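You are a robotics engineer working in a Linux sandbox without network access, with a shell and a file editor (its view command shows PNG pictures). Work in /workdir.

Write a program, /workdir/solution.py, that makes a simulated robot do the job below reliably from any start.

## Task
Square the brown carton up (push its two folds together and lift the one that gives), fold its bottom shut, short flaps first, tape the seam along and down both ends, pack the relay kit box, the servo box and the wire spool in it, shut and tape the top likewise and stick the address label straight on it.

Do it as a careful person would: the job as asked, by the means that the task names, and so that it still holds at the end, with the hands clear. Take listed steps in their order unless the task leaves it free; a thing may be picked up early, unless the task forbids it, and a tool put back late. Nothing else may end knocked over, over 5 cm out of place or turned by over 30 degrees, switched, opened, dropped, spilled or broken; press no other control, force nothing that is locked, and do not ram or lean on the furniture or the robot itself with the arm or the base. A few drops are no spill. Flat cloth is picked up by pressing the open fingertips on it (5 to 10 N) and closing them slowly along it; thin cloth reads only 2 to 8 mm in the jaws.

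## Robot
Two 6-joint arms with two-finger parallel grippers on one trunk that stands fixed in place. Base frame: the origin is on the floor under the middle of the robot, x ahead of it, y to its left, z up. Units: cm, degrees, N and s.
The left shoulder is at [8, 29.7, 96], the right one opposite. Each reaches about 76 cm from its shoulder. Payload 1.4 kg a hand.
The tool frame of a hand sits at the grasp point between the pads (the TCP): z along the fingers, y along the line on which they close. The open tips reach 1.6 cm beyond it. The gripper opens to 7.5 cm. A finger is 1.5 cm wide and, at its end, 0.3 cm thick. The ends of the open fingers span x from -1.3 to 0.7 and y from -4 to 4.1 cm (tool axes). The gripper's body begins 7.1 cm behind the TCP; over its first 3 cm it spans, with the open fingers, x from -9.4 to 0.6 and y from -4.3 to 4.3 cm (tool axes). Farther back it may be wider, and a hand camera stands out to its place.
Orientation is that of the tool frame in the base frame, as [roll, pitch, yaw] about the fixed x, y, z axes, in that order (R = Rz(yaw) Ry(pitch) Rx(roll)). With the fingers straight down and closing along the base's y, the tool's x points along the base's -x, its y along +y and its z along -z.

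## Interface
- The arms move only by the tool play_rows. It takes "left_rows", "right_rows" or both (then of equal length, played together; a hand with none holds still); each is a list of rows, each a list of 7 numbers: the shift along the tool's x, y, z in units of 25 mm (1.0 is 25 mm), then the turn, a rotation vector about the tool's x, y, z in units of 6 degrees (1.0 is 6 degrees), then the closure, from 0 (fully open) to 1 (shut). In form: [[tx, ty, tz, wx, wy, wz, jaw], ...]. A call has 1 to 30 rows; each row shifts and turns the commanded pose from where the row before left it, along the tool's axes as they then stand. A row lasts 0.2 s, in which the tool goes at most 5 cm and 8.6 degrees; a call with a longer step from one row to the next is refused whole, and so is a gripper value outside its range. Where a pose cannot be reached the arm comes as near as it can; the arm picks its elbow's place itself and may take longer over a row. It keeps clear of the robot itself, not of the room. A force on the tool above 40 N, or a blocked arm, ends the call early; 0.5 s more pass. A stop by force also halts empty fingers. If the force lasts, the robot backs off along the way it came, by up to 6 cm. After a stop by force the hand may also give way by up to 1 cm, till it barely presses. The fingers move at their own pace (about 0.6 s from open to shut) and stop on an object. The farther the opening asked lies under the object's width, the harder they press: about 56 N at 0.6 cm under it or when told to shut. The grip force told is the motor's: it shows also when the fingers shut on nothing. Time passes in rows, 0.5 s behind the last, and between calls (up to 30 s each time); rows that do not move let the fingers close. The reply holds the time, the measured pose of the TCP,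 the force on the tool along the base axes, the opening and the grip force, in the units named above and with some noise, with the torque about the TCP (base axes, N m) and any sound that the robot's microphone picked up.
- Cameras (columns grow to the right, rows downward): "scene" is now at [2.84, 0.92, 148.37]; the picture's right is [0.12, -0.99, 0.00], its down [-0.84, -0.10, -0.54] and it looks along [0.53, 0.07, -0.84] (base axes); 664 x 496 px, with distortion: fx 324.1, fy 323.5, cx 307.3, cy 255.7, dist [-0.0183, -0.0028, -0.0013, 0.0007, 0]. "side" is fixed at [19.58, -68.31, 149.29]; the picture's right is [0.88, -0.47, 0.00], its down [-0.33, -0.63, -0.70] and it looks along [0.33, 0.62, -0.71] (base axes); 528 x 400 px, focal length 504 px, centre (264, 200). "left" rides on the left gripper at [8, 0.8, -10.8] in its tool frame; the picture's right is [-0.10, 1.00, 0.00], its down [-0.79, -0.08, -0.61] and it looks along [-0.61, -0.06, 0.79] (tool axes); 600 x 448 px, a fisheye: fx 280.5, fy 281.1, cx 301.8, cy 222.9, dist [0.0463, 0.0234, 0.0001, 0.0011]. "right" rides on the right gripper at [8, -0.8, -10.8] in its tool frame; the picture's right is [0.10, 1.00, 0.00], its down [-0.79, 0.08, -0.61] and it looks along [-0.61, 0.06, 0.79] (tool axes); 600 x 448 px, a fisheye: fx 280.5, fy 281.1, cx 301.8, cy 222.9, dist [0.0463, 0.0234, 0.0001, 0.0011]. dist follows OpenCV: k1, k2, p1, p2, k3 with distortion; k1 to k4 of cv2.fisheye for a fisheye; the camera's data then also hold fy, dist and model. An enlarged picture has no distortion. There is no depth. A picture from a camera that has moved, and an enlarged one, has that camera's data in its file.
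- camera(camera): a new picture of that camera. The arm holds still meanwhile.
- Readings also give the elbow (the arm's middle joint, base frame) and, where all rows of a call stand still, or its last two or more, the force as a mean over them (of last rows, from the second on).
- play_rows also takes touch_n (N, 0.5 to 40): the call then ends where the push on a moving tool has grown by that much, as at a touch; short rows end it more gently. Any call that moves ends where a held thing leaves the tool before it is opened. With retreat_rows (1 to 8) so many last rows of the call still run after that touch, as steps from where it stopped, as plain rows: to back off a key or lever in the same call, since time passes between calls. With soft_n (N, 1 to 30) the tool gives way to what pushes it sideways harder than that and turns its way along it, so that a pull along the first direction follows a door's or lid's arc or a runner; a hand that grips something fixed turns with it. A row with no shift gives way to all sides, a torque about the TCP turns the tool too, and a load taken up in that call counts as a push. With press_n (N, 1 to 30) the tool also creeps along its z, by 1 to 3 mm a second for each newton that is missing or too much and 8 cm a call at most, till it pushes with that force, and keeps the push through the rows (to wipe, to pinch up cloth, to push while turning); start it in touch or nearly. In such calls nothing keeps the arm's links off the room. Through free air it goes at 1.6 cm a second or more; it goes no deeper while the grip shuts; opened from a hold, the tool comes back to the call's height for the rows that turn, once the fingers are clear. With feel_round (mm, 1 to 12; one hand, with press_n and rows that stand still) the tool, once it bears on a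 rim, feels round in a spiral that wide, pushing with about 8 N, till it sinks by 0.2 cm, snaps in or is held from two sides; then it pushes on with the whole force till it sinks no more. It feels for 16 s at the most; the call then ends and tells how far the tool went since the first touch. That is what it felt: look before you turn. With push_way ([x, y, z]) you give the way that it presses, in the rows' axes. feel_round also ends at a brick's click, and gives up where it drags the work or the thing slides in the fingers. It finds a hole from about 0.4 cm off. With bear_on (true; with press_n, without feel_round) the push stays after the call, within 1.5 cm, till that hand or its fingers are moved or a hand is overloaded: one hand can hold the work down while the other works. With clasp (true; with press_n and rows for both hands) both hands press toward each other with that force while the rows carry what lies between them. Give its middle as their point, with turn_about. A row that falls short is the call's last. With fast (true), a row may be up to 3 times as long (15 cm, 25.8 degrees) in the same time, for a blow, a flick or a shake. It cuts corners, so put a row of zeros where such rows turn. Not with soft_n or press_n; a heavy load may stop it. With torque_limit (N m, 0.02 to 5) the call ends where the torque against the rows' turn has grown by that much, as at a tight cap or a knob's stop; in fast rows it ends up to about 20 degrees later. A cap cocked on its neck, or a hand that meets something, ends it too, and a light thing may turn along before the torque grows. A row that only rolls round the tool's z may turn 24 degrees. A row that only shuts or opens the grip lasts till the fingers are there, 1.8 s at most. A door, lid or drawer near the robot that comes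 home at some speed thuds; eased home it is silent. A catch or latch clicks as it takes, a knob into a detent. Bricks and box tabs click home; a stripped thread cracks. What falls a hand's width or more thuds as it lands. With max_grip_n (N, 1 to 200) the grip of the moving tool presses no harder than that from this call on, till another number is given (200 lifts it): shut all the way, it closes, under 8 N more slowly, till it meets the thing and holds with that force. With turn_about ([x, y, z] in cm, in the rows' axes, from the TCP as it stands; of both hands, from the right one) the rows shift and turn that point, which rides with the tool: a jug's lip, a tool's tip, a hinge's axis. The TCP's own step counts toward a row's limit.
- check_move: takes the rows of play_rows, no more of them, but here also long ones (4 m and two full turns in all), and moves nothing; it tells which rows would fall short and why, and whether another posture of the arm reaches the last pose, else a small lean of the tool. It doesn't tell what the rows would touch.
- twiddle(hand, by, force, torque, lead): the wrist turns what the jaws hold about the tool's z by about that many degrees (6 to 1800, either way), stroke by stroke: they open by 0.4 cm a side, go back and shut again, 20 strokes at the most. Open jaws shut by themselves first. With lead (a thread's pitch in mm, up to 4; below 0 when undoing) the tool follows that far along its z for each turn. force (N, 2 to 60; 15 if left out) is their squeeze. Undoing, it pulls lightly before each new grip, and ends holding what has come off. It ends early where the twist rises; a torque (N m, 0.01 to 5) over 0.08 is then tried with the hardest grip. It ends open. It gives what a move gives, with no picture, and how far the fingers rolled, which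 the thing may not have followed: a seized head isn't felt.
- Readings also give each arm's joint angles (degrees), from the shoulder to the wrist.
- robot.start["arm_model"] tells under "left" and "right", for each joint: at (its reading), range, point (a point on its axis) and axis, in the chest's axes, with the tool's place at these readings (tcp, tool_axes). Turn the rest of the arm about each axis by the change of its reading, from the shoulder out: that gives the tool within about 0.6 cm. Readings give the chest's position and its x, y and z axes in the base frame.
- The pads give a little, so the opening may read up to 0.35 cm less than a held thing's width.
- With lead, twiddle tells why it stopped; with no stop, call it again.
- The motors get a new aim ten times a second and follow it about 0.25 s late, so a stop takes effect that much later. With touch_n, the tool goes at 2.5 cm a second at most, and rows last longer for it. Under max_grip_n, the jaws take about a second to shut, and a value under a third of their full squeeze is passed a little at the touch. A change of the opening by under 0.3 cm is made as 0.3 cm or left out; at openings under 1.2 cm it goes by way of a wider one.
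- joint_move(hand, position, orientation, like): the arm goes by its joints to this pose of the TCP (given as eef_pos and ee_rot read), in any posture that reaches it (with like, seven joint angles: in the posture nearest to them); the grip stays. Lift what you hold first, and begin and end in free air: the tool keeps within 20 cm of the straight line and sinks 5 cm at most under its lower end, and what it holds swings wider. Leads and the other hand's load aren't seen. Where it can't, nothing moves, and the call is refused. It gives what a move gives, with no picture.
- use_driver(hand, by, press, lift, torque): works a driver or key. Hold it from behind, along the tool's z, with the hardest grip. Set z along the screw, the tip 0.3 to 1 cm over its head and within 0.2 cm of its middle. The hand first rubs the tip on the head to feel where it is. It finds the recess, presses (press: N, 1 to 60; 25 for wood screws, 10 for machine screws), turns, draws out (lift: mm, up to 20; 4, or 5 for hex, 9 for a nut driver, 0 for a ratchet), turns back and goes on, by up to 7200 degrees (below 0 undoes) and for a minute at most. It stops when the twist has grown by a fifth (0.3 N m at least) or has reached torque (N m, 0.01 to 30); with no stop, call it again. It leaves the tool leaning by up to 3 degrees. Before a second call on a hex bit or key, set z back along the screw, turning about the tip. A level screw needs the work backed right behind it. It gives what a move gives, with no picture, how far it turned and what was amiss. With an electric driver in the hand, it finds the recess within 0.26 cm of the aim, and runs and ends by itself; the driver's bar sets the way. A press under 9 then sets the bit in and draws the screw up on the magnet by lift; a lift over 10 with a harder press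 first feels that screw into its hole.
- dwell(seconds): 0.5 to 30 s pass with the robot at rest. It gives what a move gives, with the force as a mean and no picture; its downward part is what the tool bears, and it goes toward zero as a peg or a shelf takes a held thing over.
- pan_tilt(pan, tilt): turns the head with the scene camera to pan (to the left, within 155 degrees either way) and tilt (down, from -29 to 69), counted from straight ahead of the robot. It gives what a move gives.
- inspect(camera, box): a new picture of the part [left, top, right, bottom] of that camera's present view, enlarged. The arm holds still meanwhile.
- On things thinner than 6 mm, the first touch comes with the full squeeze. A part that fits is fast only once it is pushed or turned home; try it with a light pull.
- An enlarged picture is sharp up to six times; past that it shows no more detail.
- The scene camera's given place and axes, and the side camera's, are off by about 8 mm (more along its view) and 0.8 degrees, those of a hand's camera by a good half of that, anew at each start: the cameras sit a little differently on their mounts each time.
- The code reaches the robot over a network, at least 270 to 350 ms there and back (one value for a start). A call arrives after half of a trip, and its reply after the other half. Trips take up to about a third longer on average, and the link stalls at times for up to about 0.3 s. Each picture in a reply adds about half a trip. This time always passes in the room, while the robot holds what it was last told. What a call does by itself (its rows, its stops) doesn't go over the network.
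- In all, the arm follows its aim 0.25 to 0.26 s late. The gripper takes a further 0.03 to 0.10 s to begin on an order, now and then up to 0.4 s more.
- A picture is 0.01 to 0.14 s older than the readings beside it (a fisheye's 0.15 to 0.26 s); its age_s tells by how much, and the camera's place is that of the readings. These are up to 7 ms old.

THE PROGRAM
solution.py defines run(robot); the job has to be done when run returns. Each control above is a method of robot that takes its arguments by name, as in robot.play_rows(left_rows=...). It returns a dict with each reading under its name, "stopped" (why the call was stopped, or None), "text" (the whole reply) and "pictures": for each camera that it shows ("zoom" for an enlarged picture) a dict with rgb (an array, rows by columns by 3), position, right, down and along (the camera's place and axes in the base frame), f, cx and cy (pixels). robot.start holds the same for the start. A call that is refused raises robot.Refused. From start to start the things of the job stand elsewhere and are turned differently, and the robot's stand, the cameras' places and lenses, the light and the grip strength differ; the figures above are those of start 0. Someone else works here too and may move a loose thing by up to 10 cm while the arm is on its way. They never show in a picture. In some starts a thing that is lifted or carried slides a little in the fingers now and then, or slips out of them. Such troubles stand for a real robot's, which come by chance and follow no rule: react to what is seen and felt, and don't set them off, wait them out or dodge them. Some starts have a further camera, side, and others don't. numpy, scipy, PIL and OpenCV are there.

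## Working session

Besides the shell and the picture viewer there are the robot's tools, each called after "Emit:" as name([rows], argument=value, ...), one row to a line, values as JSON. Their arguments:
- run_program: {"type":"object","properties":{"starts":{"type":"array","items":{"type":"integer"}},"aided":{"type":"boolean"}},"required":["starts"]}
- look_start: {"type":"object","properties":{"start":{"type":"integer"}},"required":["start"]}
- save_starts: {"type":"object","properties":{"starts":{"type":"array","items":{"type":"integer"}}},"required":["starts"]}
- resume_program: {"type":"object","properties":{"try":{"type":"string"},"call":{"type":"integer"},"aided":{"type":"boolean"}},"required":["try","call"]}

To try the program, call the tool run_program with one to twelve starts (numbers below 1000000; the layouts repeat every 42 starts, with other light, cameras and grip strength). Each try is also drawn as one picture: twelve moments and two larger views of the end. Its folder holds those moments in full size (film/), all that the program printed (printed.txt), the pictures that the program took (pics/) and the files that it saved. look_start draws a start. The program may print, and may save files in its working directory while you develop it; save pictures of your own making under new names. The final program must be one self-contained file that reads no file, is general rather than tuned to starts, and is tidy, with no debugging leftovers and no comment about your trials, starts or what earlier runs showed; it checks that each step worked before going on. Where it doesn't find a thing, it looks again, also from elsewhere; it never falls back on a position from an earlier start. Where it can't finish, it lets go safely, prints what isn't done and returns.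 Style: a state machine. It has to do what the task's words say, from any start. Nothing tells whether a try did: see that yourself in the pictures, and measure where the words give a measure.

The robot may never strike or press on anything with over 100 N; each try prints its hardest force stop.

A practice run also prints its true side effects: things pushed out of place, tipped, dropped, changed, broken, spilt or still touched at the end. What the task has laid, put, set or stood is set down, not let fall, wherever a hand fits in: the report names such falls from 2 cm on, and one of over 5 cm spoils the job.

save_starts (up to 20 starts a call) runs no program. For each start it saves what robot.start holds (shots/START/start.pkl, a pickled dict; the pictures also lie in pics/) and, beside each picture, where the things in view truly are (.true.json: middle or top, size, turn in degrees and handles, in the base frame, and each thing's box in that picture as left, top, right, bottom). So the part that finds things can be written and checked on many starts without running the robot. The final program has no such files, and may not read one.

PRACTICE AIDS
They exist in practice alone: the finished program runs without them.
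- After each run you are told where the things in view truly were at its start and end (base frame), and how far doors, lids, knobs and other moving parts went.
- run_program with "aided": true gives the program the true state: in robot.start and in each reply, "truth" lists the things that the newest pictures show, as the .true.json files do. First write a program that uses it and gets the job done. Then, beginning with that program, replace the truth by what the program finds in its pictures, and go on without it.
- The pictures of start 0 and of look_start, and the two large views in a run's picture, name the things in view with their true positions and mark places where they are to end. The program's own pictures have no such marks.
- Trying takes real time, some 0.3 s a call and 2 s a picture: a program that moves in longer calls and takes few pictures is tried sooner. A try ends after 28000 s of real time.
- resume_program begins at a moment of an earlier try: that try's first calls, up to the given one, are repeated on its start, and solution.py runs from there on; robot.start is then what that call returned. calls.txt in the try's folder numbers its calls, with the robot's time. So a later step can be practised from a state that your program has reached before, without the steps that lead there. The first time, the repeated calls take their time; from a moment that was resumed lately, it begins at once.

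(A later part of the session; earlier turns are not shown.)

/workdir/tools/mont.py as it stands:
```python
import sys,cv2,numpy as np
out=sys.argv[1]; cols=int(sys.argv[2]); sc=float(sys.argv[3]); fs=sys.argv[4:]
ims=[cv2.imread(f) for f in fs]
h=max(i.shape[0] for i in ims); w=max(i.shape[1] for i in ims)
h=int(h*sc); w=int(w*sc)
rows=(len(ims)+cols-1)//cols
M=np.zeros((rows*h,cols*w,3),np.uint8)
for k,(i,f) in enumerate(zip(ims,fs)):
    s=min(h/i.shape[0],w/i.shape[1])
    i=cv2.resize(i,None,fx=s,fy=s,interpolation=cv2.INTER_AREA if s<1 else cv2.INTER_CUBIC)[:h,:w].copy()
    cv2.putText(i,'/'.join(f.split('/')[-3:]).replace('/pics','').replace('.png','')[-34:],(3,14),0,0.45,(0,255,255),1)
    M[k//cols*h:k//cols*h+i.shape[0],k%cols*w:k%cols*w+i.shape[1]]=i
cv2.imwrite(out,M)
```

```bash
cd /workdir && cat > tools/kin0.py <<'E'
import pickle,numpy as np
from scipy.spatial.transform import Rotation as Rot
st=pickle.load(open('shots/0/start.pkl','rb'))
np.set_printoptions(precision=3,suppress=True)
for h in ['left','right']:
    m=st['arm_model'][h]
    at=np.array(m['at']); P=np.array(m['point']); A=np.array(m['axis'])
    def fk(q):
        R=np.eye(3); t=np.zeros(3); pts=[];axs=[]
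        for i in range(7):
            pts.append(R@P[i]+t); axs.append(R@A[i])
            if np.linalg.norm(A[i])==0: continue
            Ri=Rot.from_rotvec(A[i]/np.linalg.norm(A[i])*np.radians(q[i]-at[i])).as_matrix()
            ti=P[i]-Ri@P[i]
            t=R@ti+t; R=R@Ri
        return R@np.array(m['tcp'])+t, R@np.array(m['tool_axes']).T, np.array(pts), np.array(axs)
    for q in ([0,0,0,90,0,90,0],[0,0,0,0,0,90,0]):
        p,R,pts,axs=fk(q)
        print(h,q,p);print(R);print(np.c_[pts,axs])
E
python3 tools/kin0.py
```

```text
left [0, 0, 0, 90, 0, 90, 0] [56.536 30.008 28.001]
[[ 0. -0.  1.]
 [-0.  1.  0.]
 [-1. -0.  0.]]
[[ 6.    30.    -4.09   0.     0.    -1.   ]
 [ 8.001 29.995  0.    -0.     1.     0.   ]
 [ 8.001 29.995  0.     0.     0.     0.   ]
 [ 8.    30.004 26.405 -0.     1.     0.   ]
 [32.503 29.999 32.401 -0.     1.     0.   ]
 [39.903 29.999 36.346 -0.    -0.     1.   ]
 [43.433 30.005 32.393 -1.    -0.    -0.   ]]
left [0, 0, 0, 0, 0, 90, 0] [ 6.405 30.006 74.94 ]
[[ 1.  0. -0.]
 [-0.  1.  0.]
 [ 0. -0.  1.]]
[[ 6.    30.    -4.09   0.     0.    -1.   ]
 [ 8.001 29.995  0.    -0.     1.     0.   ]
 [ 8.001 29.995  0.     0.     0.     0.   ]
 [ 8.    30.004 26.405 -0.     1.     0.   ]
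 [ 2.004 29.998 50.907 -0.     1.    -0.   ]
 [-1.941 29.997 58.307 -1.    -0.    -0.   ]
 [ 2.012 30.003 61.838  0.    -0.    -1.   ]]
right [0, 0, 0, 90, 0, 90, 0] [ 56.528 -30.002  28.01 ]
[[ 0. -0.  1.]
 [-0.  1.  0.]
 [-1. -0.  0.]]
[[  6.    -30.     -4.09    0.      0.      1.   ]
 [  8.001 -30.002  -0.     -0.      1.      0.   ]
 [  8.001 -30.002  -0.      0.      0.      0.   ]
 [  8.002 -29.994  26.396  -0.      1.     -0.   ]
 [ 32.498 -29.994  32.399  -0.      1.      0.   ]
 [ 39.903 -29.998  36.357   0.      0.     -1.   ]
 [ 43.429 -29.995  32.403   1.      0.      0.   ]]
right [0, 0, 0, 0, 0, 90, 0] [  6.388 -30.004  74.921]
[[ 1.  0. -0.]
 [ 0.  1. -0.]
 [ 0. -0.  1.]]
[[  6.    -30.     -4.09    0.      0.      1.   ]
 [  8.001 -30.002  -0.     -0.      1.      0.   ]
 [  8.001 -30.002  -0.      0.      0.      0.   ]
 [  8.002 -29.994  26.396  -0.      1.     -0.   ]
 [  1.999 -29.995  50.892  -0.      1.      0.   ]
 [ -1.959 -30.     58.296   1.      0.      0.   ]
 [  1.995 -29.997  61.822  -0.     -0.      1.   ]]
```

```bash
cd /workdir && cat > tools/kin.py <<'E'
import numpy as np
from scipy.spatial.transform import Rotation as Rot
LIM=np.array([[-148,173],[-88,118],[2,175],[-88,88],[2,178],[-118,118]],float)
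def ik(hand,p,R):
    """joint angles [q1,q2,q4,q5,q6,q7] and least margin to limits"""
    sg=1 if hand=='left' else -1
    z=R[:,2]; x=R[:,0]
    w=np.array(p,float)-4.4*x-16.63*z-np.array([6,30*sg,96])
    yaw=np.arctan2(w[1],w[0]); er=np.array([np.cos(yaw),np.sin(yaw),0]); et=np.array([-er[1],er[0],0])
    zr,zt,zz=z@er,z@et,z[2]
    pit=np.arctan2(-zz,zr)
    side=np.degrees(np.arcsin(np.clip(zt,-1,1)))
    r=np.hypot(w[0],w[1])-2-7.4*np.cos(pit); h=w[2]+7.4*np.sin(pit)
    d=np.hypot(r,h); L1=26.4; L2=np.hypot(24.5,6); off=np.arctan2(6,24.5)
    c=(d*d-L1*L1-L2*L2)/(2*L1*L2)
    if abs(c)>1: return None,-(d-L1-L2)*5-1 if c>1 else -50
    e=np.arccos(c)
    q2=np.arctan2(r,h)-np.arctan2(L2*np.sin(e),L1+L2*np.cos(e))
    q4=e+off
    q5=np.pi/2+pit-q2-q4
    q5=(q5+np.pi)%(2*np.pi)-np.pi
    u=np.cos(pit)*er-np.sin(pit)*np.array([0,0,1.]); x0=-np.sin(pit)*er-np.cos(pit)*np.array([0,0,1.])
    y0=np.cross(z,x0)
    roll=np.degrees(np.arctan2(x@y0,x@x0))
    q=np.array([-sg*np.degrees(yaw),np.degrees(q2),np.degrees(q4),np.degrees(q5),90+sg*side,-sg*roll])
    return q,np.min(np.minimum(q-LIM[:,0],LIM[:,1]-q))
def RPY(r): return Rot.from_euler('xyz',r,degrees=True).as_matrix()
def frame(z,x):
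    z=np.array(z,float); z/=np.linalg.norm(z); x=np.array(x,float); x=x-z*(x@z); x/=np.linalg.norm(x)
    return np.c_[x,np.cross(z,x),z]
if __name__=='__main__':
    import pickle
    np.set_printoptions(precision=1,suppress=True)
    for s in (0,9):
        st=pickle.load(open(f'shots/{s}/start.pkl','rb'))
        for h in ('left','right'):
            print(ik(h,st[h+'_eef_pos'],RPY(st[h+'_ee_rot'])),st[h+'_joint angles'])
    D=RPY([180,0,180])
    for z in (75,85,95,100,105):
        print(z,[r for r in range(0,80,2) if ik('left',[6+r,30,z],D)[1]>0][::1][:1],[r for r in range(0,80,1) if ik('left',[6+r,30,z],D)[1]>0][-1:])
    for pit in (0,15,30,45,60,75):
        R=frame([np.cos(np.radians(pit)),0,-np.sin(np.radians(pit))],[0,0,-1])
        print('pitch',pit,[(z,(lambda l:(l[0],l[-1]) if l else None)([r for r in range(20,90,1) if ik('left',[6+r,30,z],R)[1]>0])) for z in (76,82,90,100,110)])
E
python3 tools/kin.py
```

```text
(array([10. , 19.9, 86.5, 73.1, 89.7,  9.5]), np.float64(14.873277140403758)) [9.9, 19.9, 0.0, 86.5, 73.2, 89.6, 9.4]
(array([44. , 17.1, 90.4, 72.3, 90.4, 43.6]), np.float64(15.729531852184053)) [44.1, 17.1, 0.0, 90.3, 72.2, 90.4, 43.6]
(array([  2.1,  -4.4, 104.2,  79.8,  89.7,   1.6]), np.float64(8.21865247838376)) [2.1, -4.4, 0.0, 104.3, 79.7, 89.7, 1.6]
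(array([50.7, 30.2, 71.6, 77.9, 90. , 50.3]), np.float64(10.146688210226515)) [50.7, 30.2, 0.0, 71.6, 77.9, 90.0, 50.3]
75 [6] [49]
85 [0] [47]
95 [4] [41]
100 [10] [35]
105 [] []
pitch 0 [(76, (58, 75)), (82, (55, 76)), (90, (47, 77)), (100, (24, 76)), (110, (20, 74))]
pitch 15 [(76, (46, 74)), (82, (40, 75)), (90, (32, 75)), (100, (20, 73)), (110, (20, 69))]
pitch 30 [(76, (32, 72)), (82, (29, 72)), (90, (20, 71)), (100, (20, 68)), (110, (20, 62))]
pitch 45 [(76, (25, 67)), (82, (22, 67)), (90, (20, 65)), (100, (20, 61)), (110, (20, 54))]
pitch 60 [(76, (20, 61)), (82, (20, 61)), (90, (20, 58)), (100, (20, 54)), (110, (20, 46))]
pitch 75 [(76, (20, 55)), (82, (20, 54)), (90, (20, 52)), (100, (20, 46)), (110, None)]
```

```bash
cd /workdir && cat > solution.py <<'E'
import numpy as np, pickle
from scipy.spatial.transform import Rotation as Rot
def run(robot):
    r=robot.joint_move(hand='right',position=[22,-52,98],orientation=[180,0,130])
    print(r['text'])
    r=robot.joint_move(hand='left',position=[22,52,98],orientation=[180,0,-130])
    print(r.keys())
    r=robot.pan_tilt(pan=-12,tilt=50)
    r=robot.camera(camera='scene')
    for t in r.get('truth',[]): print(t)
    for b in ([250,100,450,250],[270,120,380,202],[340,120,450,202],[270,170,380,252],[340,170,450,252],[380,220,530,370],[130,220,280,332]):
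        r=robot.inspect(camera='scene',box=b)
    print(r['text'], {k:v for k,v in r['pictures']['zoom'].items() if k!='rgb'}, r['pictures']['zoom']['rgb'].shape)
    r=robot.inspect(camera='side',box=[300,30,528,300])
    r=robot.inspect(camera='side',box=[260,240,528,400])
E
```

```text
(no output)
```

Emit:
run_program(starts=[11], aided=true)

```text
start 11: the program ran to its end; ended at 11 s after 13 calls; force stops 1, the hardest at 44 N; side effects: none; picture: runs/005_start11/film.png
truly, at the start (base frame, cm): brown carton middle [44.5, -8.5, 74.2], turned -90.0 degrees; relay kit box middle [50.6, 24.2, 75.5], turned -28.0 degrees; brown carton inside top [40.0, -8.5, 81.8], turned -90.0 degrees; servo box middle [30.6, 17.1, 75.7], turned 8.0 degrees; wire spool middle [39.3, 26.0, 75.6], turned 77.0 degrees; address label middle [55.5, 12.5, 81.5], turned -90.0 degrees; brown carton left bottom flap middle [36.0, -5.5, 74.8], turned to 0.0 degrees (shut 90.0, open 0.0); brown carton front bottom flap middle [35.6, -8.5, 74.2], turned to 0.0 degrees (shut 90.0, open 0.0); brown carton left wall middle [44.5, -5.5, 74.8], turned to 2.0 degrees (shut 90.0, open 0.0); brown carton back bottom flap middle [35.6, -23.5, 75.1], turned to 0.0 degrees (shut 90.0, open 0.0); brown carton right bottom flap middle [36.0, -26.5, 74.4], turned to -0.0 degrees (shut 90.0, open 0.0); brown carton back wall middle [44.5, -23.5, 75.1], turned to 178.0 degrees (shut 90.0, open 0.0); brown carton left top flap middle [53.0, -5.5, 74.8], turned to 0.0 degrees (shut 90.0, open 0.0); brown carton right wall middle [44.5, -26.5, 74.4], turned to 2.0 degrees (shut 90.0, open 0.0); brown carton front top flap middle [53.4, -8.5, 74.2], turned to 0.0 degrees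 (shut 90.0, open 0.0); label feeder middle [58.1, 12.5, 77.7], turned -90.0 degrees
truly, at the end (base frame, cm): brown carton middle [44.5, -8.5, 74.2], turned -90.0 degrees; relay kit box middle [50.6, 24.2, 75.5], turned -28.0 degrees; brown carton inside top [40.0, -8.5, 81.8], turned -90.0 degrees; servo box middle [30.6, 17.1, 75.7], turned 8.0 degrees; wire spool middle [39.3, 26.0, 75.6], turned 77.0 degrees; address label middle [55.5, 12.5, 81.5], turned -90.0 degrees; red tape gun middle [45.9, -45.1, 76.9], turned 2.0 degrees; brown carton right bottom flap middle [36.0, -26.5, 74.4], turned to -0.0 degrees (shut 90.0, open 0.0); label feeder middle [58.1, 12.5, 77.7], turned -90.0 degrees; brown carton back bottom flap middle [35.6, -23.5, 75.1], turned to 0.0 degrees (shut 90.0, open 0.0); brown carton right wall middle [44.5, -26.5, 74.4], turned to 2.0 degrees (shut 90.0, open 0.0); brown carton back wall middle [44.5, -23.5, 75.1], turned to 178.0 degrees (shut 90.0, open 0.0)
truly, parts that move: brown carton left bottom flap turns from 90 (shut) to 0 (open) degrees: 0 at the start, 0 to 0 on the way, 0 at the end; brown carton front bottom flap turns from 90 (shut) to 0 (open) degrees: 0 at the start, 0 to 0 on the way, 0 at the end; brown carton left wall turns from 90 (shut) to 0 (open) degrees: 2 at the start, 2 to 2 on the way, 2 at the end; brown carton back bottom flap turns from 90 (shut) to 0 (open) degrees: 0 at the start, 0 to 0 on the way, 0 at the end; brown carton right bottom flap turns from 90 (shut) to 0 (open) degrees: -0 at the start, -0 to -0 on the way, -0 at the end; brown carton back wall turns from 90 (shut) to 0 (open) degrees: 178 at the start, 178 to 178 on the way, 178 at the end; brown carton left top flap turns from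 90 (shut) to 0 (open) degrees: 0 at the start, 0 to 0 on the way, 0 at the end; brown carton right wall turns from 90 (shut) to 0 (open) degrees: 2 at the start, 2 to 2 on the way, 2 at the end
ce', 'left_torque', 'left_grip_width', 'left_grip_force', 'left_joint angles', 'left_elbow', 'right_eef_pos', 'right_ee_rot', 'right_force', 'right_torque', 'right_grip_width', 'right_grip_force', 'right_joint angles', 'right_elbow', 'chest position', 'chest axes', 'head pan, tilt', 'stops so far', 'stopped (left hand)', 'truth', 'pictures'])
{'name': 'brown carton', 'centre': [44.5, -8.5, 74.2], 'size': [21.0, 10.1, 0.4], 'yaw': -90.0, 'tilt': 0, 'foot_top_z': [74.0, 74.3]}
{'name': 'relay kit box', 'centre': [50.6, 24.2, 75.5], 'size': [8.2, 5.2, 3.0], 'yaw': -28.0, 'tilt': 0, 'foot_top_z': [74.0, 77.0]}
{'name': 'brown carton inside', 'top': [40.0, -8.5, 81.8], 'size': [19.8, 13.8], 'yaw': -90.0}
{'name': 'servo box', 'centre': [30.6, 17.1, 75.7], 'size': [6.4, 4.6, 3.4], 'yaw': 8.0, 'tilt': 0, 'foot_top_z': [74.0, 77.4]}
{'name': 'wire spool', 'centre': [39.3, 26.0, 75.6], 'size': [5.2, 5.2, 3.2], 'yaw': 77.0, 'tilt': 0, 'foot_top_z': [74.0, 77.2]}
{'name': 'address label', 'centre': [55.5, 12.5, 81.5], 'size': [7.6, 11.4, 0.0], 'yaw': -90.0, 'tilt': 0, 'foot_top_z': [81.4, 81.6]}
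{'name': 'red tape gun', 'centre': [45.9, -45.1, 76.9], 'size': [30.7, 12.5, 5.8], 'yaw': 2.0, 'tilt': 0, 'foot_top_z': [74.0, 79.8], 'handles': [[36.6, -47.2, 76.9]]}
{'name': 'brown carton right bottom flap', 'centre': [36.0, -26.5, 74.4], 'handles': [[33.0, -24.1, 74.4]], 'moves': 'turns', 'axis': [0.0, 1.0, -0.03], 'pivot': [39.8, -26.5, 74.4], 'now': -0.0, 'shut_open': [90.0, 0.0]}
{'name': 'label feeder', 'centre': [58.1, 12.5, 77.7], 'size': [12.0, 11.8, 7.5], 'yaw': -90.0, 'tilt': 0, 'foot_top_z': [74.0, 81.5]}
{'name': 'brown carton back bottom flap', 'centre': [35.6, -23.5, 75.1], 'handles': [[32.6, -26.9, 75.1]], 'moves': 'turns', 'axis': [0.0, -1.0, 0.0], 'pivot': [39.4, -23.5, 75.1], 'now': 0.0, 'shut_open': [90.0, 0.0]}
{'name': 'brown carton right wall', 'centre': [44.5, -26.5, 74.4], 'moves': 'turns', 'axis': [-1.0, 0.0, 0.0], 'pivot': [44.5, -19.0, 74.3], 'now': 2.0, 'shut_open': [90.0, 0.0]}
{'name': 'brown carton back wall', 'centre': [44.5, -23.5, 75.1], 'moves': 'turns', 'axis': [-1.0, 0.0, 0.0], 'pivot': [44.5, -34.0, 74.9], 'now': 178.0, 'shut_open': [90.0, 0.0]}
4.39 times; it has an f, cx and cy of its own {'position': array([  3.6 ,  -1.74, 149.42]), 'right': array([-0.2074, -0.9783,  0.    ]), 'down': array([-0.7485,  0.1587, -0.6439]), 'along': array([ 0.6299, -0.1335, -0.7652]), 'f': 1597.0, 'cx': 783.6, 'cy': 158.5, 'age_s': 0.026} (498, 664, 3)
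```

```bash
cd /workdir && ls runs/005_start11 runs/005_start11/*/ | head -60; cat runs/005_start11/calls.txt; head -30 runs/005_start11/printed.txt | cut -c1-300; python3 tools/mont.py view/m.png 3 0.9 runs/005_start11/pics/*zoom*.png
```

```text
runs/005_start11:
calls.txt
film
film.png
pics
printed.txt
solution.py

runs/005_start11/film/:
00_0s.png
01_0s.png
02_5s.png
03_5s.png
04_5s.png
05_6s.png
06_6s.png
07_11s.png
08_11s.png
09_11s.png
10_11s.png
11_11s.png

runs/005_start11/pics/:
000_left.json
000_left.png
000_right.json
000_right.png
000_scene.json
000_scene.png
000_side.json
000_side.png
005_scene.json
005_scene.png
006_zoom.json
006_zoom.png
007_zoom.json
007_zoom.png
008_zoom.json
008_zoom.png
009_zoom.json
009_zoom.png
010_zoom.json
010_zoom.png
011_zoom.json
011_zoom.png
012_zoom.json
012_zoom.png
013_zoom.json
013_zoom.png
014_zoom.json
014_zoom.png
1 1.9 s joint_move
2 3.6 s joint_move
3 5.2 s pan_tilt
4 5.5 s camera
5 6.1 s inspect
6 6.7 s inspect
7 7.3 s inspect
8 7.9 s inspect
9 8.6 s inspect
10 9.2 s inspect
11 9.8 s inspect
12 10.3 s inspect
13 10.8 s inspect
time_s: 1.9
left_eef_pos: [34.75, 19.15, 95.54]
left_ee_rot: [179.7, 0.5, 179.4]
left_force: [0.0, 0.1, 0.0]
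left_torque: [0.0, 0.0, 0.01]
left_grip_width: 7.49
left_grip_force: 0.0
left_joint angles: [18.4, 16.6, 0.0, 91.0, 72.0, 90.4, 17.8]
left_elbow: [14.99, 27.01, 121.29]
right_eef_pos: [22.1, -52.21, 97.94]
right_ee_rot: [-179.4, 0.3, 129.4]
right_force: [3.5, -4.1, 1.5]
right_torque: [-0.09, 0.02, -0.02]
right_grip_width: 7.49
right_grip_force: 0.1
right_joint angles: [-53.3, 9.8, 0.0, 94.1, 75.8, 90.6, -2.7]
right_elbow: [9.89, -35.21, 122.0]
chest position: [-0.0, -0.0, 95.98]
chest axes: [[1.0, -0.0002, 0.0], [0.0002, 1.0, 0.0], [0.0, 0.0, 1.0]]
head pan, tilt: [4.4, 59.6]
dict_keys(['stopped', 'text', 'time_s', 'left_eef_pos', 'left_ee_rot', 'left_force', 'left_torque', 'left_grip_width', 'left_grip_force', 'left_joint angles', 'left_elbow', 'right_eef_pos', 'right_ee_rot', 'right_force', 'right_torque', 'right_grip_width', 'right_grip_force', 'right_joint angles', '
{'name': 'brown carton', 'centre': [44.5, -8.5, 74.2], 'size': [21.0, 10.1, 0.4], 'yaw': -90.0, 'tilt': 0, 'foot_top_z': [74.0, 74.3]}
{'name': 'relay kit box', 'centre': [50.6, 24.2, 75.5], 'size': [8.2, 5.2, 3.0], 'yaw': -28.0, 'tilt': 0, 'foot_top_z': [74.0, 77.0]}
{'name': 'brown carton inside', 'top': [40.0, -8.5, 81.8], 'size': [19.8, 13.8], 'yaw': -90.0}
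{'name': 'servo box', 'centre': [30.6, 17.1, 75.7], 'size': [6.4, 4.6, 3.4], 'yaw': 8.0, 'tilt': 0, 'foot_top_z': [74.0, 77.4]}
{'name': 'wire spool', 'centre': [39.3, 26.0, 75.6], 'size': [5.2, 5.2, 3.2], 'yaw': 77.0, 'tilt': 0, 'foot_top_z': [74.0, 77.2]}
{'name': 'address label', 'centre': [55.5, 12.5, 81.5], 'size': [7.6, 11.4, 0.0], 'yaw': -90.0, 'tilt': 0, 'foot_top_z': [81.4, 81.6]}
{'name': 'red tape gun', 'centre': [45.9, -45.1, 76.9], 'size': [30.7, 12.5, 5.8], 'yaw': 2.0, 'tilt': 0, 'foot_top_z': [74.0, 79.8], 'handles': [[36.6, -47.2, 76.9]]}
{'name': 'brown carton right bottom flap', 'centre': [36.0, -26.5, 74.4], 'handles': [[33.0, -24.1, 74.4]], 'moves': 'turns', 'axis': [0.0, 1.0, -0.03], 'pivot': [39.8, -26.5, 74.4], 'now': -0.0, 'shut_open': [90.0, 0.0]}
{'name': 'label feeder', 'centre': [58.1, 12.5, 77.7], 'size': [12.0, 11.8, 7.5], 'yaw': -90.0, 'tilt': 0, 'foot_top_z': [74.0, 81.5]}
```

View /workdir/runs/005_start11/film.png

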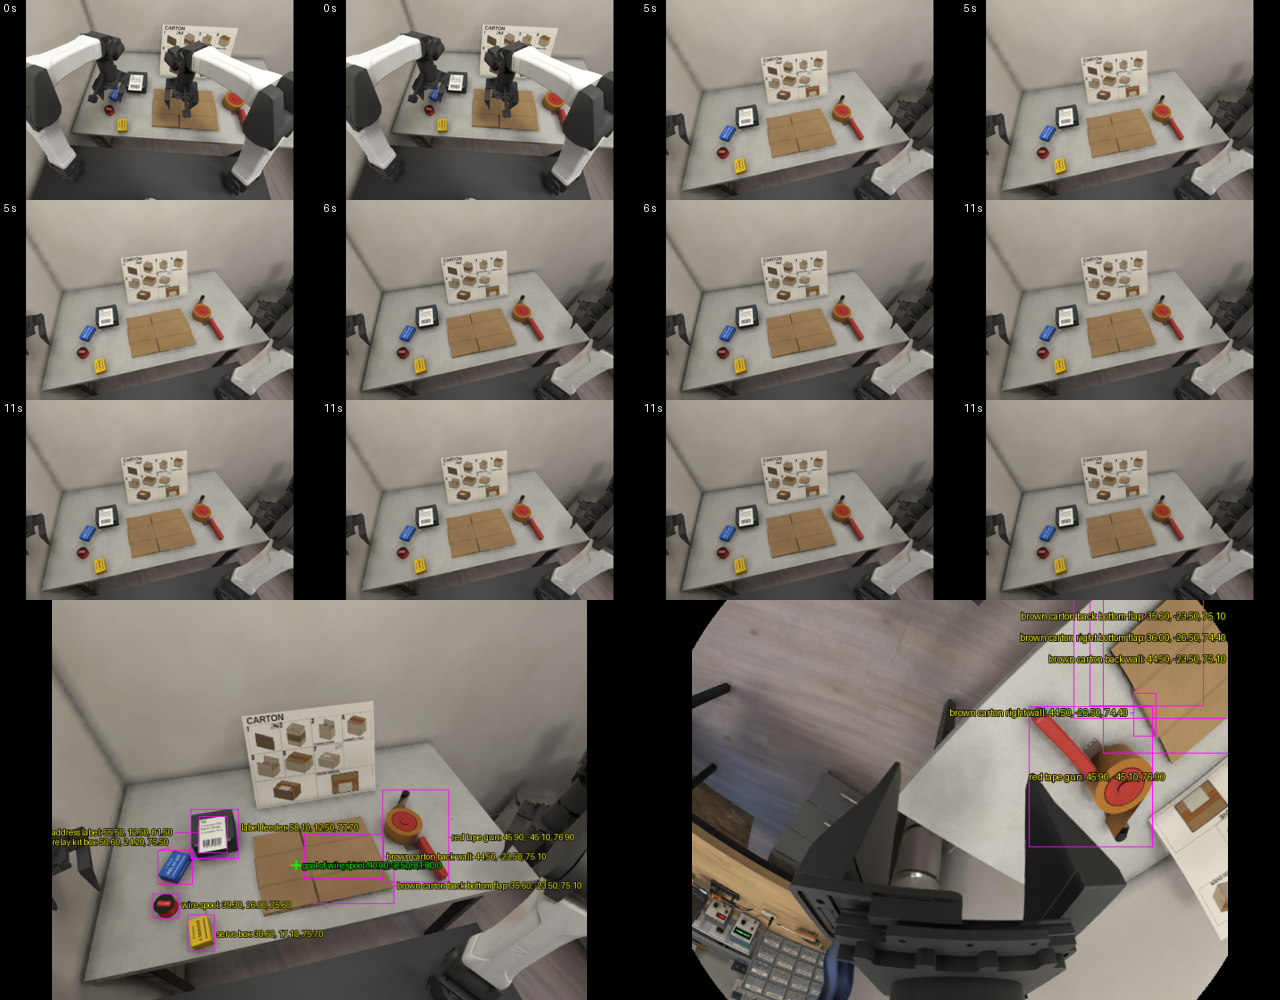

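View /workdir/view/m.png

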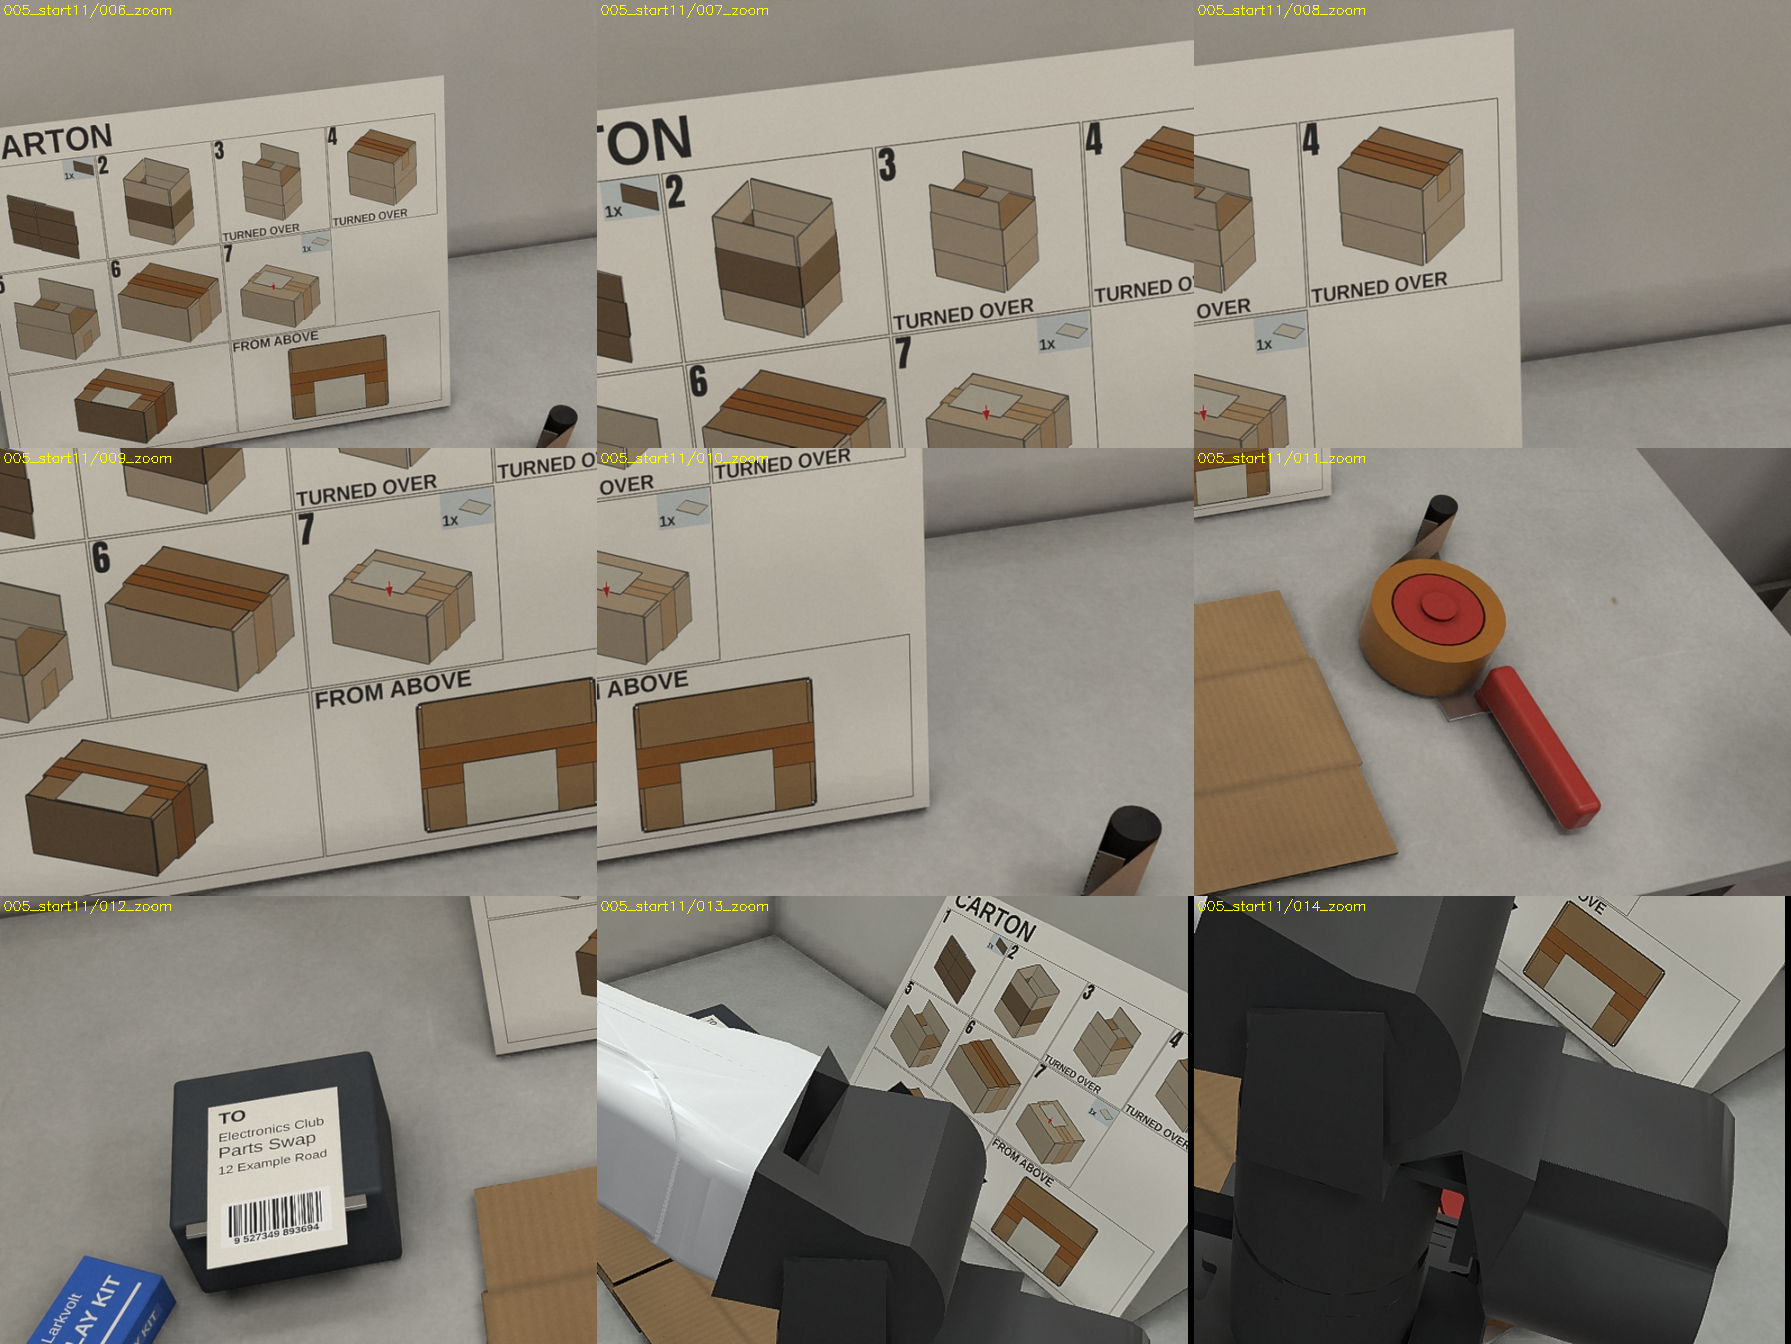

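```bash
cd /workdir && mkdir -p dev && cat > dev/lib0.py <<'E'
import numpy as np, pickle, sys, os
from scipy.spatial.transform import Rotation as Rot
sys.path.insert(0,'/workdir/tools')
from kin import ik, RPY, frame
np.set_printoptions(precision=2,suppress=True,linewidth=170)
def rv(R): return np.degrees(Rot.from_matrix(R).as_rotvec())
def mat(v): return Rot.from_rotvec(np.radians(v)).as_matrix()
class Bot:
    def __init__(s,robot):
        s.robot=robot; s.r=robot.start
        s.cmd={h:s.pose(h) for h in ('left','right')}
        s.jaw={h:(1.0 if s.r[h+'_grip_force']>3 else float(np.clip(1-s.r[h+'_grip_width']/7.5,0,1))) for h in ('left','right')}
    def pose(s,h): return np.array(s.r[h+'_eef_pos']),RPY(s.r[h+'_ee_rot'])
    def rows(s,h,path,jaw=None):
        p,R=s.cmd[h]; out=[]
        for k,(p2,R2) in enumerate(path):
            j=s.jaw[h] if jaw is None else (jaw[k] if np.ndim(jaw) else jaw)
            out.append([*map(float,R.T@(p2-p)/2.5),*map(float,rv(R.T@R2)/6),float(j)]); p,R=p2,R2
        s.cmd[h]=(p,R); s.jaw[h]=out[-1][6]
        return out
    def line(s,h,p2=None,R2=None,step=2.5,turn=6,n=None):
        p,R=s.cmd[h]
        p2=p if p2 is None else np.array(p2,float); R2=R if R2 is None else R2
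        w=rv(R.T@R2)
        n=n or max(1,int(np.ceil(max(np.linalg.norm(p2-p)/step,np.linalg.norm(w)/turn))))
        return [(p+(p2-p)*k/n,R@mat(w*k/n)) for k in range(1,n+1)]
    def play(s,left=None,right=None,jl=None,jr=None,**kw):
        n=max(len(left or []),len(right or [])); a={}
        for h,path,j in (('left',left,jl),('right',right,jr)):
            if path: a[h+'_rows']=s.rows(h,list(path)+[path[-1]]*(n-len(path)),j)
        for k in range(0,n,30):
            s.r=s.robot.play_rows(**{x:v[k:k+30] for x,v in a.items()},**kw)
            if s.r['stopped']:
                print('STOP',s.r['stopped'])
                for h in ('left','right'):
                    if h+'_rows' in a: s.cmd[h]=s.pose(h)
                break
        return s.r
    def go(s,h,p=None,R=None,jaw=None,step=2.5,turn=6,n=None,**kw):
        return s.play(**{h:s.line(h,p,R,step,turn,n),'j'+h[0]:jaw},**kw)
    def show(s,tag,hands=('left','right')):
        for h in hands:
            p,R=s.pose(h); c,C=s.cmd[h]
            print(tag,h[0],'t=%.1f'%s.r['time_s'],p,'err',p-c,rv(R@C.T).round(1),'F',s.r[h+'_force'],'w',s.r[h+'_grip_width'])
    def extra(s):
        for l in s.r['text'].split('\n'):
            if l.split(':')[0] not in ('time_s','chest position','chest axes','head pan, tilt') and not l.startswith(('left_','right_')): print('  |',l[:300])
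E
cat > solution.py <<'E'
import sys; sys.path.insert(0,'/workdir/dev')
from lib0 import *
def run(robot):
    print(os.getcwd())
    b=Bot(robot)
    D=RPY([180,0,180])
    for k in range(3):
        b.go('right',n=1); b.show('zero',['right'])
    print(b.r['pictures'].keys()); b.extra()
    for k in range(4):
        b.go('right',b.cmd['right'][0]+[0,0,-0.3]); b.show('dn',['right'])
    b.go('right',[40,-46,95],D); b.show('far',['right']); b.extra()
    for k in range(2):
        b.go('right',n=1); b.show('zero',['right'])
    def look(tag,box=[150,20,450,245]):
        b.show(tag,['right'])
        r=robot.inspect(camera='right',box=box)
    b.go('right',[48,-45,90],D); look('a')
    b.go('right',[52,-45,84],frame([.3,0,-1],[-1,0,0])); look('b',[200,20,440,200])
    b.go('right',[52,-45,92]); 
    b.go('right',[46,-36,86],frame([.5,-.6,-1],[-1,1,0])); look('c',[150,20,450,245])
    b.go('right',[46,-45,95],D)
    b.go('right',[44,-56,86],frame([.5,.5,-1],[-1,-1,0])); look('d',[150,20,450,245])
    b.go('right',[30,-20,98],D)
    r=robot.inspect(camera='side',box=[260,240,528,400])
    r=robot.pan_tilt(pan=-40,tilt=50)
    r=robot.inspect(camera='scene',box=[250,170,420,300])
    r=robot.pan_tilt(pan=70,tilt=40)
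    r=robot.camera(camera='scene')
E
```

```text
(no output)
```

Emit:
run_program(starts=[11])

```text
start 11: the program ran to its end; ended at 40 s after 26 calls; force stops 0; side effects: none; picture: runs/006_start11/film.png
truly, at the start (base frame, cm): brown carton middle [44.5, -8.5, 74.2], turned -90.0 degrees; relay kit box middle [50.6, 24.2, 75.5], turned -28.0 degrees; brown carton inside top [40.0, -8.5, 81.8], turned -90.0 degrees; servo box middle [30.6, 17.1, 75.7], turned 8.0 degrees; wire spool middle [39.3, 26.0, 75.6], turned 77.0 degrees; address label middle [55.5, 12.5, 81.5], turned -90.0 degrees; brown carton left bottom flap middle [36.0, -5.5, 74.8], turned to 0.0 degrees (shut 90.0, open 0.0); brown carton front bottom flap middle [35.6, -8.5, 74.2], turned to 0.0 degrees (shut 90.0, open 0.0); brown carton left wall middle [44.5, -5.5, 74.8], turned to 2.0 degrees (shut 90.0, open 0.0); brown carton back bottom flap middle [35.6, -23.5, 75.1], turned to 0.0 degrees (shut 90.0, open 0.0); brown carton right bottom flap middle [36.0, -26.5, 74.4], turned to -0.0 degrees (shut 90.0, open 0.0); brown carton back wall middle [44.5, -23.5, 75.1], turned to 178.0 degrees (shut 90.0, open 0.0); brown carton left top flap middle [53.0, -5.5, 74.8], turned to 0.0 degrees (shut 90.0, open 0.0); brown carton right wall middle [44.5, -26.5, 74.4], turned to 2.0 degrees (shut 90.0, open 0.0); brown carton front top flap middle [53.4, -8.5, 74.2], turned to 0.0 degrees (shut 90.0, open 0.0); label feeder middle [58.1, 12.5, 77.7], turned -90.0 degrees
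truly, at the end (base frame, cm): brown carton middle [44.5, -8.5, 74.2], turned -90.0 degrees; relay kit box middle [50.6, 24.2, 75.5], turned -28.0 degrees; brown carton inside top [40.0, -8.5, 81.8], turned -90.0 degrees; servo box middle [30.6, 17.1, 75.7], turned 8.0 degrees; wire spool middle [39.3, 26.0, 75.6], turned 77.0 degrees; address label middle [55.5, 12.5, 81.5], turned -90.0 degrees; brown carton back bottom flap middle [35.6, -23.5, 75.1], turned to 0.0 degrees (shut 90.0, open 0.0); brown carton right bottom flap middle [36.0, -26.5, 74.4], turned to -0.0 degrees (shut 90.0, open 0.0); brown carton front bottom flap middle [35.6, -8.5, 74.2], turned to 0.0 degrees (shut 90.0, open 0.0); brown carton back wall middle [44.5, -23.5, 75.1], turned to 178.0 degrees (shut 90.0, open 0.0); brown carton left bottom flap middle [36.0, -5.5, 74.8], turned to 0.0 degrees (shut 90.0, open 0.0); brown carton right wall middle [44.5, -26.5, 74.4], turned to 2.0 degrees (shut 90.0, open 0.0); brown carton left wall middle [44.5, -5.5, 74.8], turned to 2.0 degrees (shut 90.0, open 0.0); label feeder middle [58.1, 12.5, 77.7], turned -90.0 degrees; brown carton back top flap middle [53.4, -23.5, 75.1], turned to 0.0 degrees (shut 90.0, open 0.0); brown carton right top flap middle [53.0, -26.5, 74.4], turned to -0.0 degrees (shut 90.0, open 0.0)
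truly, parts that move: brown carton left bottom flap turns from 90 (shut) to 0 (open) degrees: 0 at the start, 0 to 0 on the way, 0 at the end; brown carton front bottom flap turns from 90 (shut) to 0 (open) degrees: 0 at the start, 0 to 0 on the way, 0 at the end; brown carton left wall turns from 90 (shut) to 0 (open) degrees: 2 at the start, 2 to 2 on the way, 2 at the end; brown carton back bottom flap turns from 90 (shut) to 0 (open) degrees: 0 at the start, 0 to 0 on the way, 0 at the end; brown carton right bottom flap turns from 90 (shut) to 0 (open) degrees: -0 at the start, -0 to -0 on the way, -0 at the end; brown carton back wall turns from 90 (shut) to 0 (open) degrees: 178 at the start, 178 to 178 on the way, 178 at the end; brown carton left top flap turns from 90 (shut) to 0 (open) degrees: 0 at the start, 0 to 0 on the way, 0 at the end; brown carton right wall turns from 90 (shut) to 0 (open) degrees: 2 at the start, 2 to 2 on the way, 2 at the end
/workdir/runs/006_start11
zero r t=1.0 [32.16 -9.07 95.6 ] err [-0.01  0.01  0.  ] [0.1 0.  0.1] F [-0.1, -0.1, -0.4] w 7.49
zero r t=2.0 [32.16 -9.07 95.6 ] err [-0.01  0.01  0.  ] [0.1 0.  0.1] F [-1.0, -0.6, -0.4] w 7.49
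zero r t=3.1 [32.16 -9.07 95.6 ] err [-0.01  0.01  0.  ] [0.1 0.  0.1] F [-0.7, -0.4, 0.4] w 7.49
dict_keys([])
  | right joints allow a turn about the tool's z of: [80.0, -160.0]
dn r t=4.2 [32.07 -9.14 95.41] err [-0.1  -0.06  0.11] [-0.1  0.2  0.1] F [1.5, 0.5, 1.6] w 7.49
dn r t=5.2 [32.02 -9.16 95.17] err [-0.15 -0.08  0.17] [-0.2  0.3 -0. ] F [2.1, 1.8, 2.9] w 7.49
dn r t=6.4 [32.04 -9.18 94.83] err [-0.13 -0.1   0.13] [-0.1  0.3 -0. ] F [2.3, 1.7, 2.9] w 7.49
dn r t=7.5 [32.05 -9.1  94.59] err [-0.12 -0.02  0.19] [-0.   0.1  0.1] F [-0.1, 0.3, 2.4] w 7.49
far r t=11.6 [ 40.29 -46.15  95.04] err [ 0.29 -0.15  0.04] [-0.7 -0.8 -0.9] F [-7.2, 3.6, -2.0] w 7.49
  | right joints allow a turn about the tool's z of: [140.0, -90.0]
zero r t=12.7 [ 40.08 -46.13  95.08] err [ 0.08 -0.13  0.08] [-0.5 -0.3 -0.5] F [-8.7, 3.3, -2.2] w 7.49
zero r t=13.7 [ 40.09 -46.13  95.08] err [ 0.09 -0.13  0.08] [-0.5 -0.3 -0.5] F [-8.3, 3.9, -2.7] w 7.49
a r t=15.4 [ 48.47 -45.25  90.05] err [ 0.47 -0.25  0.05] [-0.6 -1.1  0.5] F [-8.8, 2.6, -3.0] w 7.49
b r t=17.6 [ 50.92 -44.92  83.66] err [-1.08  0.08 -0.34] [0.2 3.1 0.3] F [9.6, -2.9, -0.3] w 7.49
c r t=22.6 [ 45.6  -35.72  85.7 ] err [-0.4   0.28 -0.3 ] [0.8 1.8 1.9] F [6.2, 0.8, -0.9] w 7.49
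d r t=29.0 [ 43.84 -56.23  85.9 ] err [-0.16 -0.23 -0.1 ] [-1.1  0.2 -2.2] F [-5.6, 7.0, -0.4] w 7.49
```

```bash
cd /workdir && python3 tools/mont.py view/m.png 3 1 $(ls runs/006_start11/pics/*.png | grep -v /000_)
```

```text
(no output)
```

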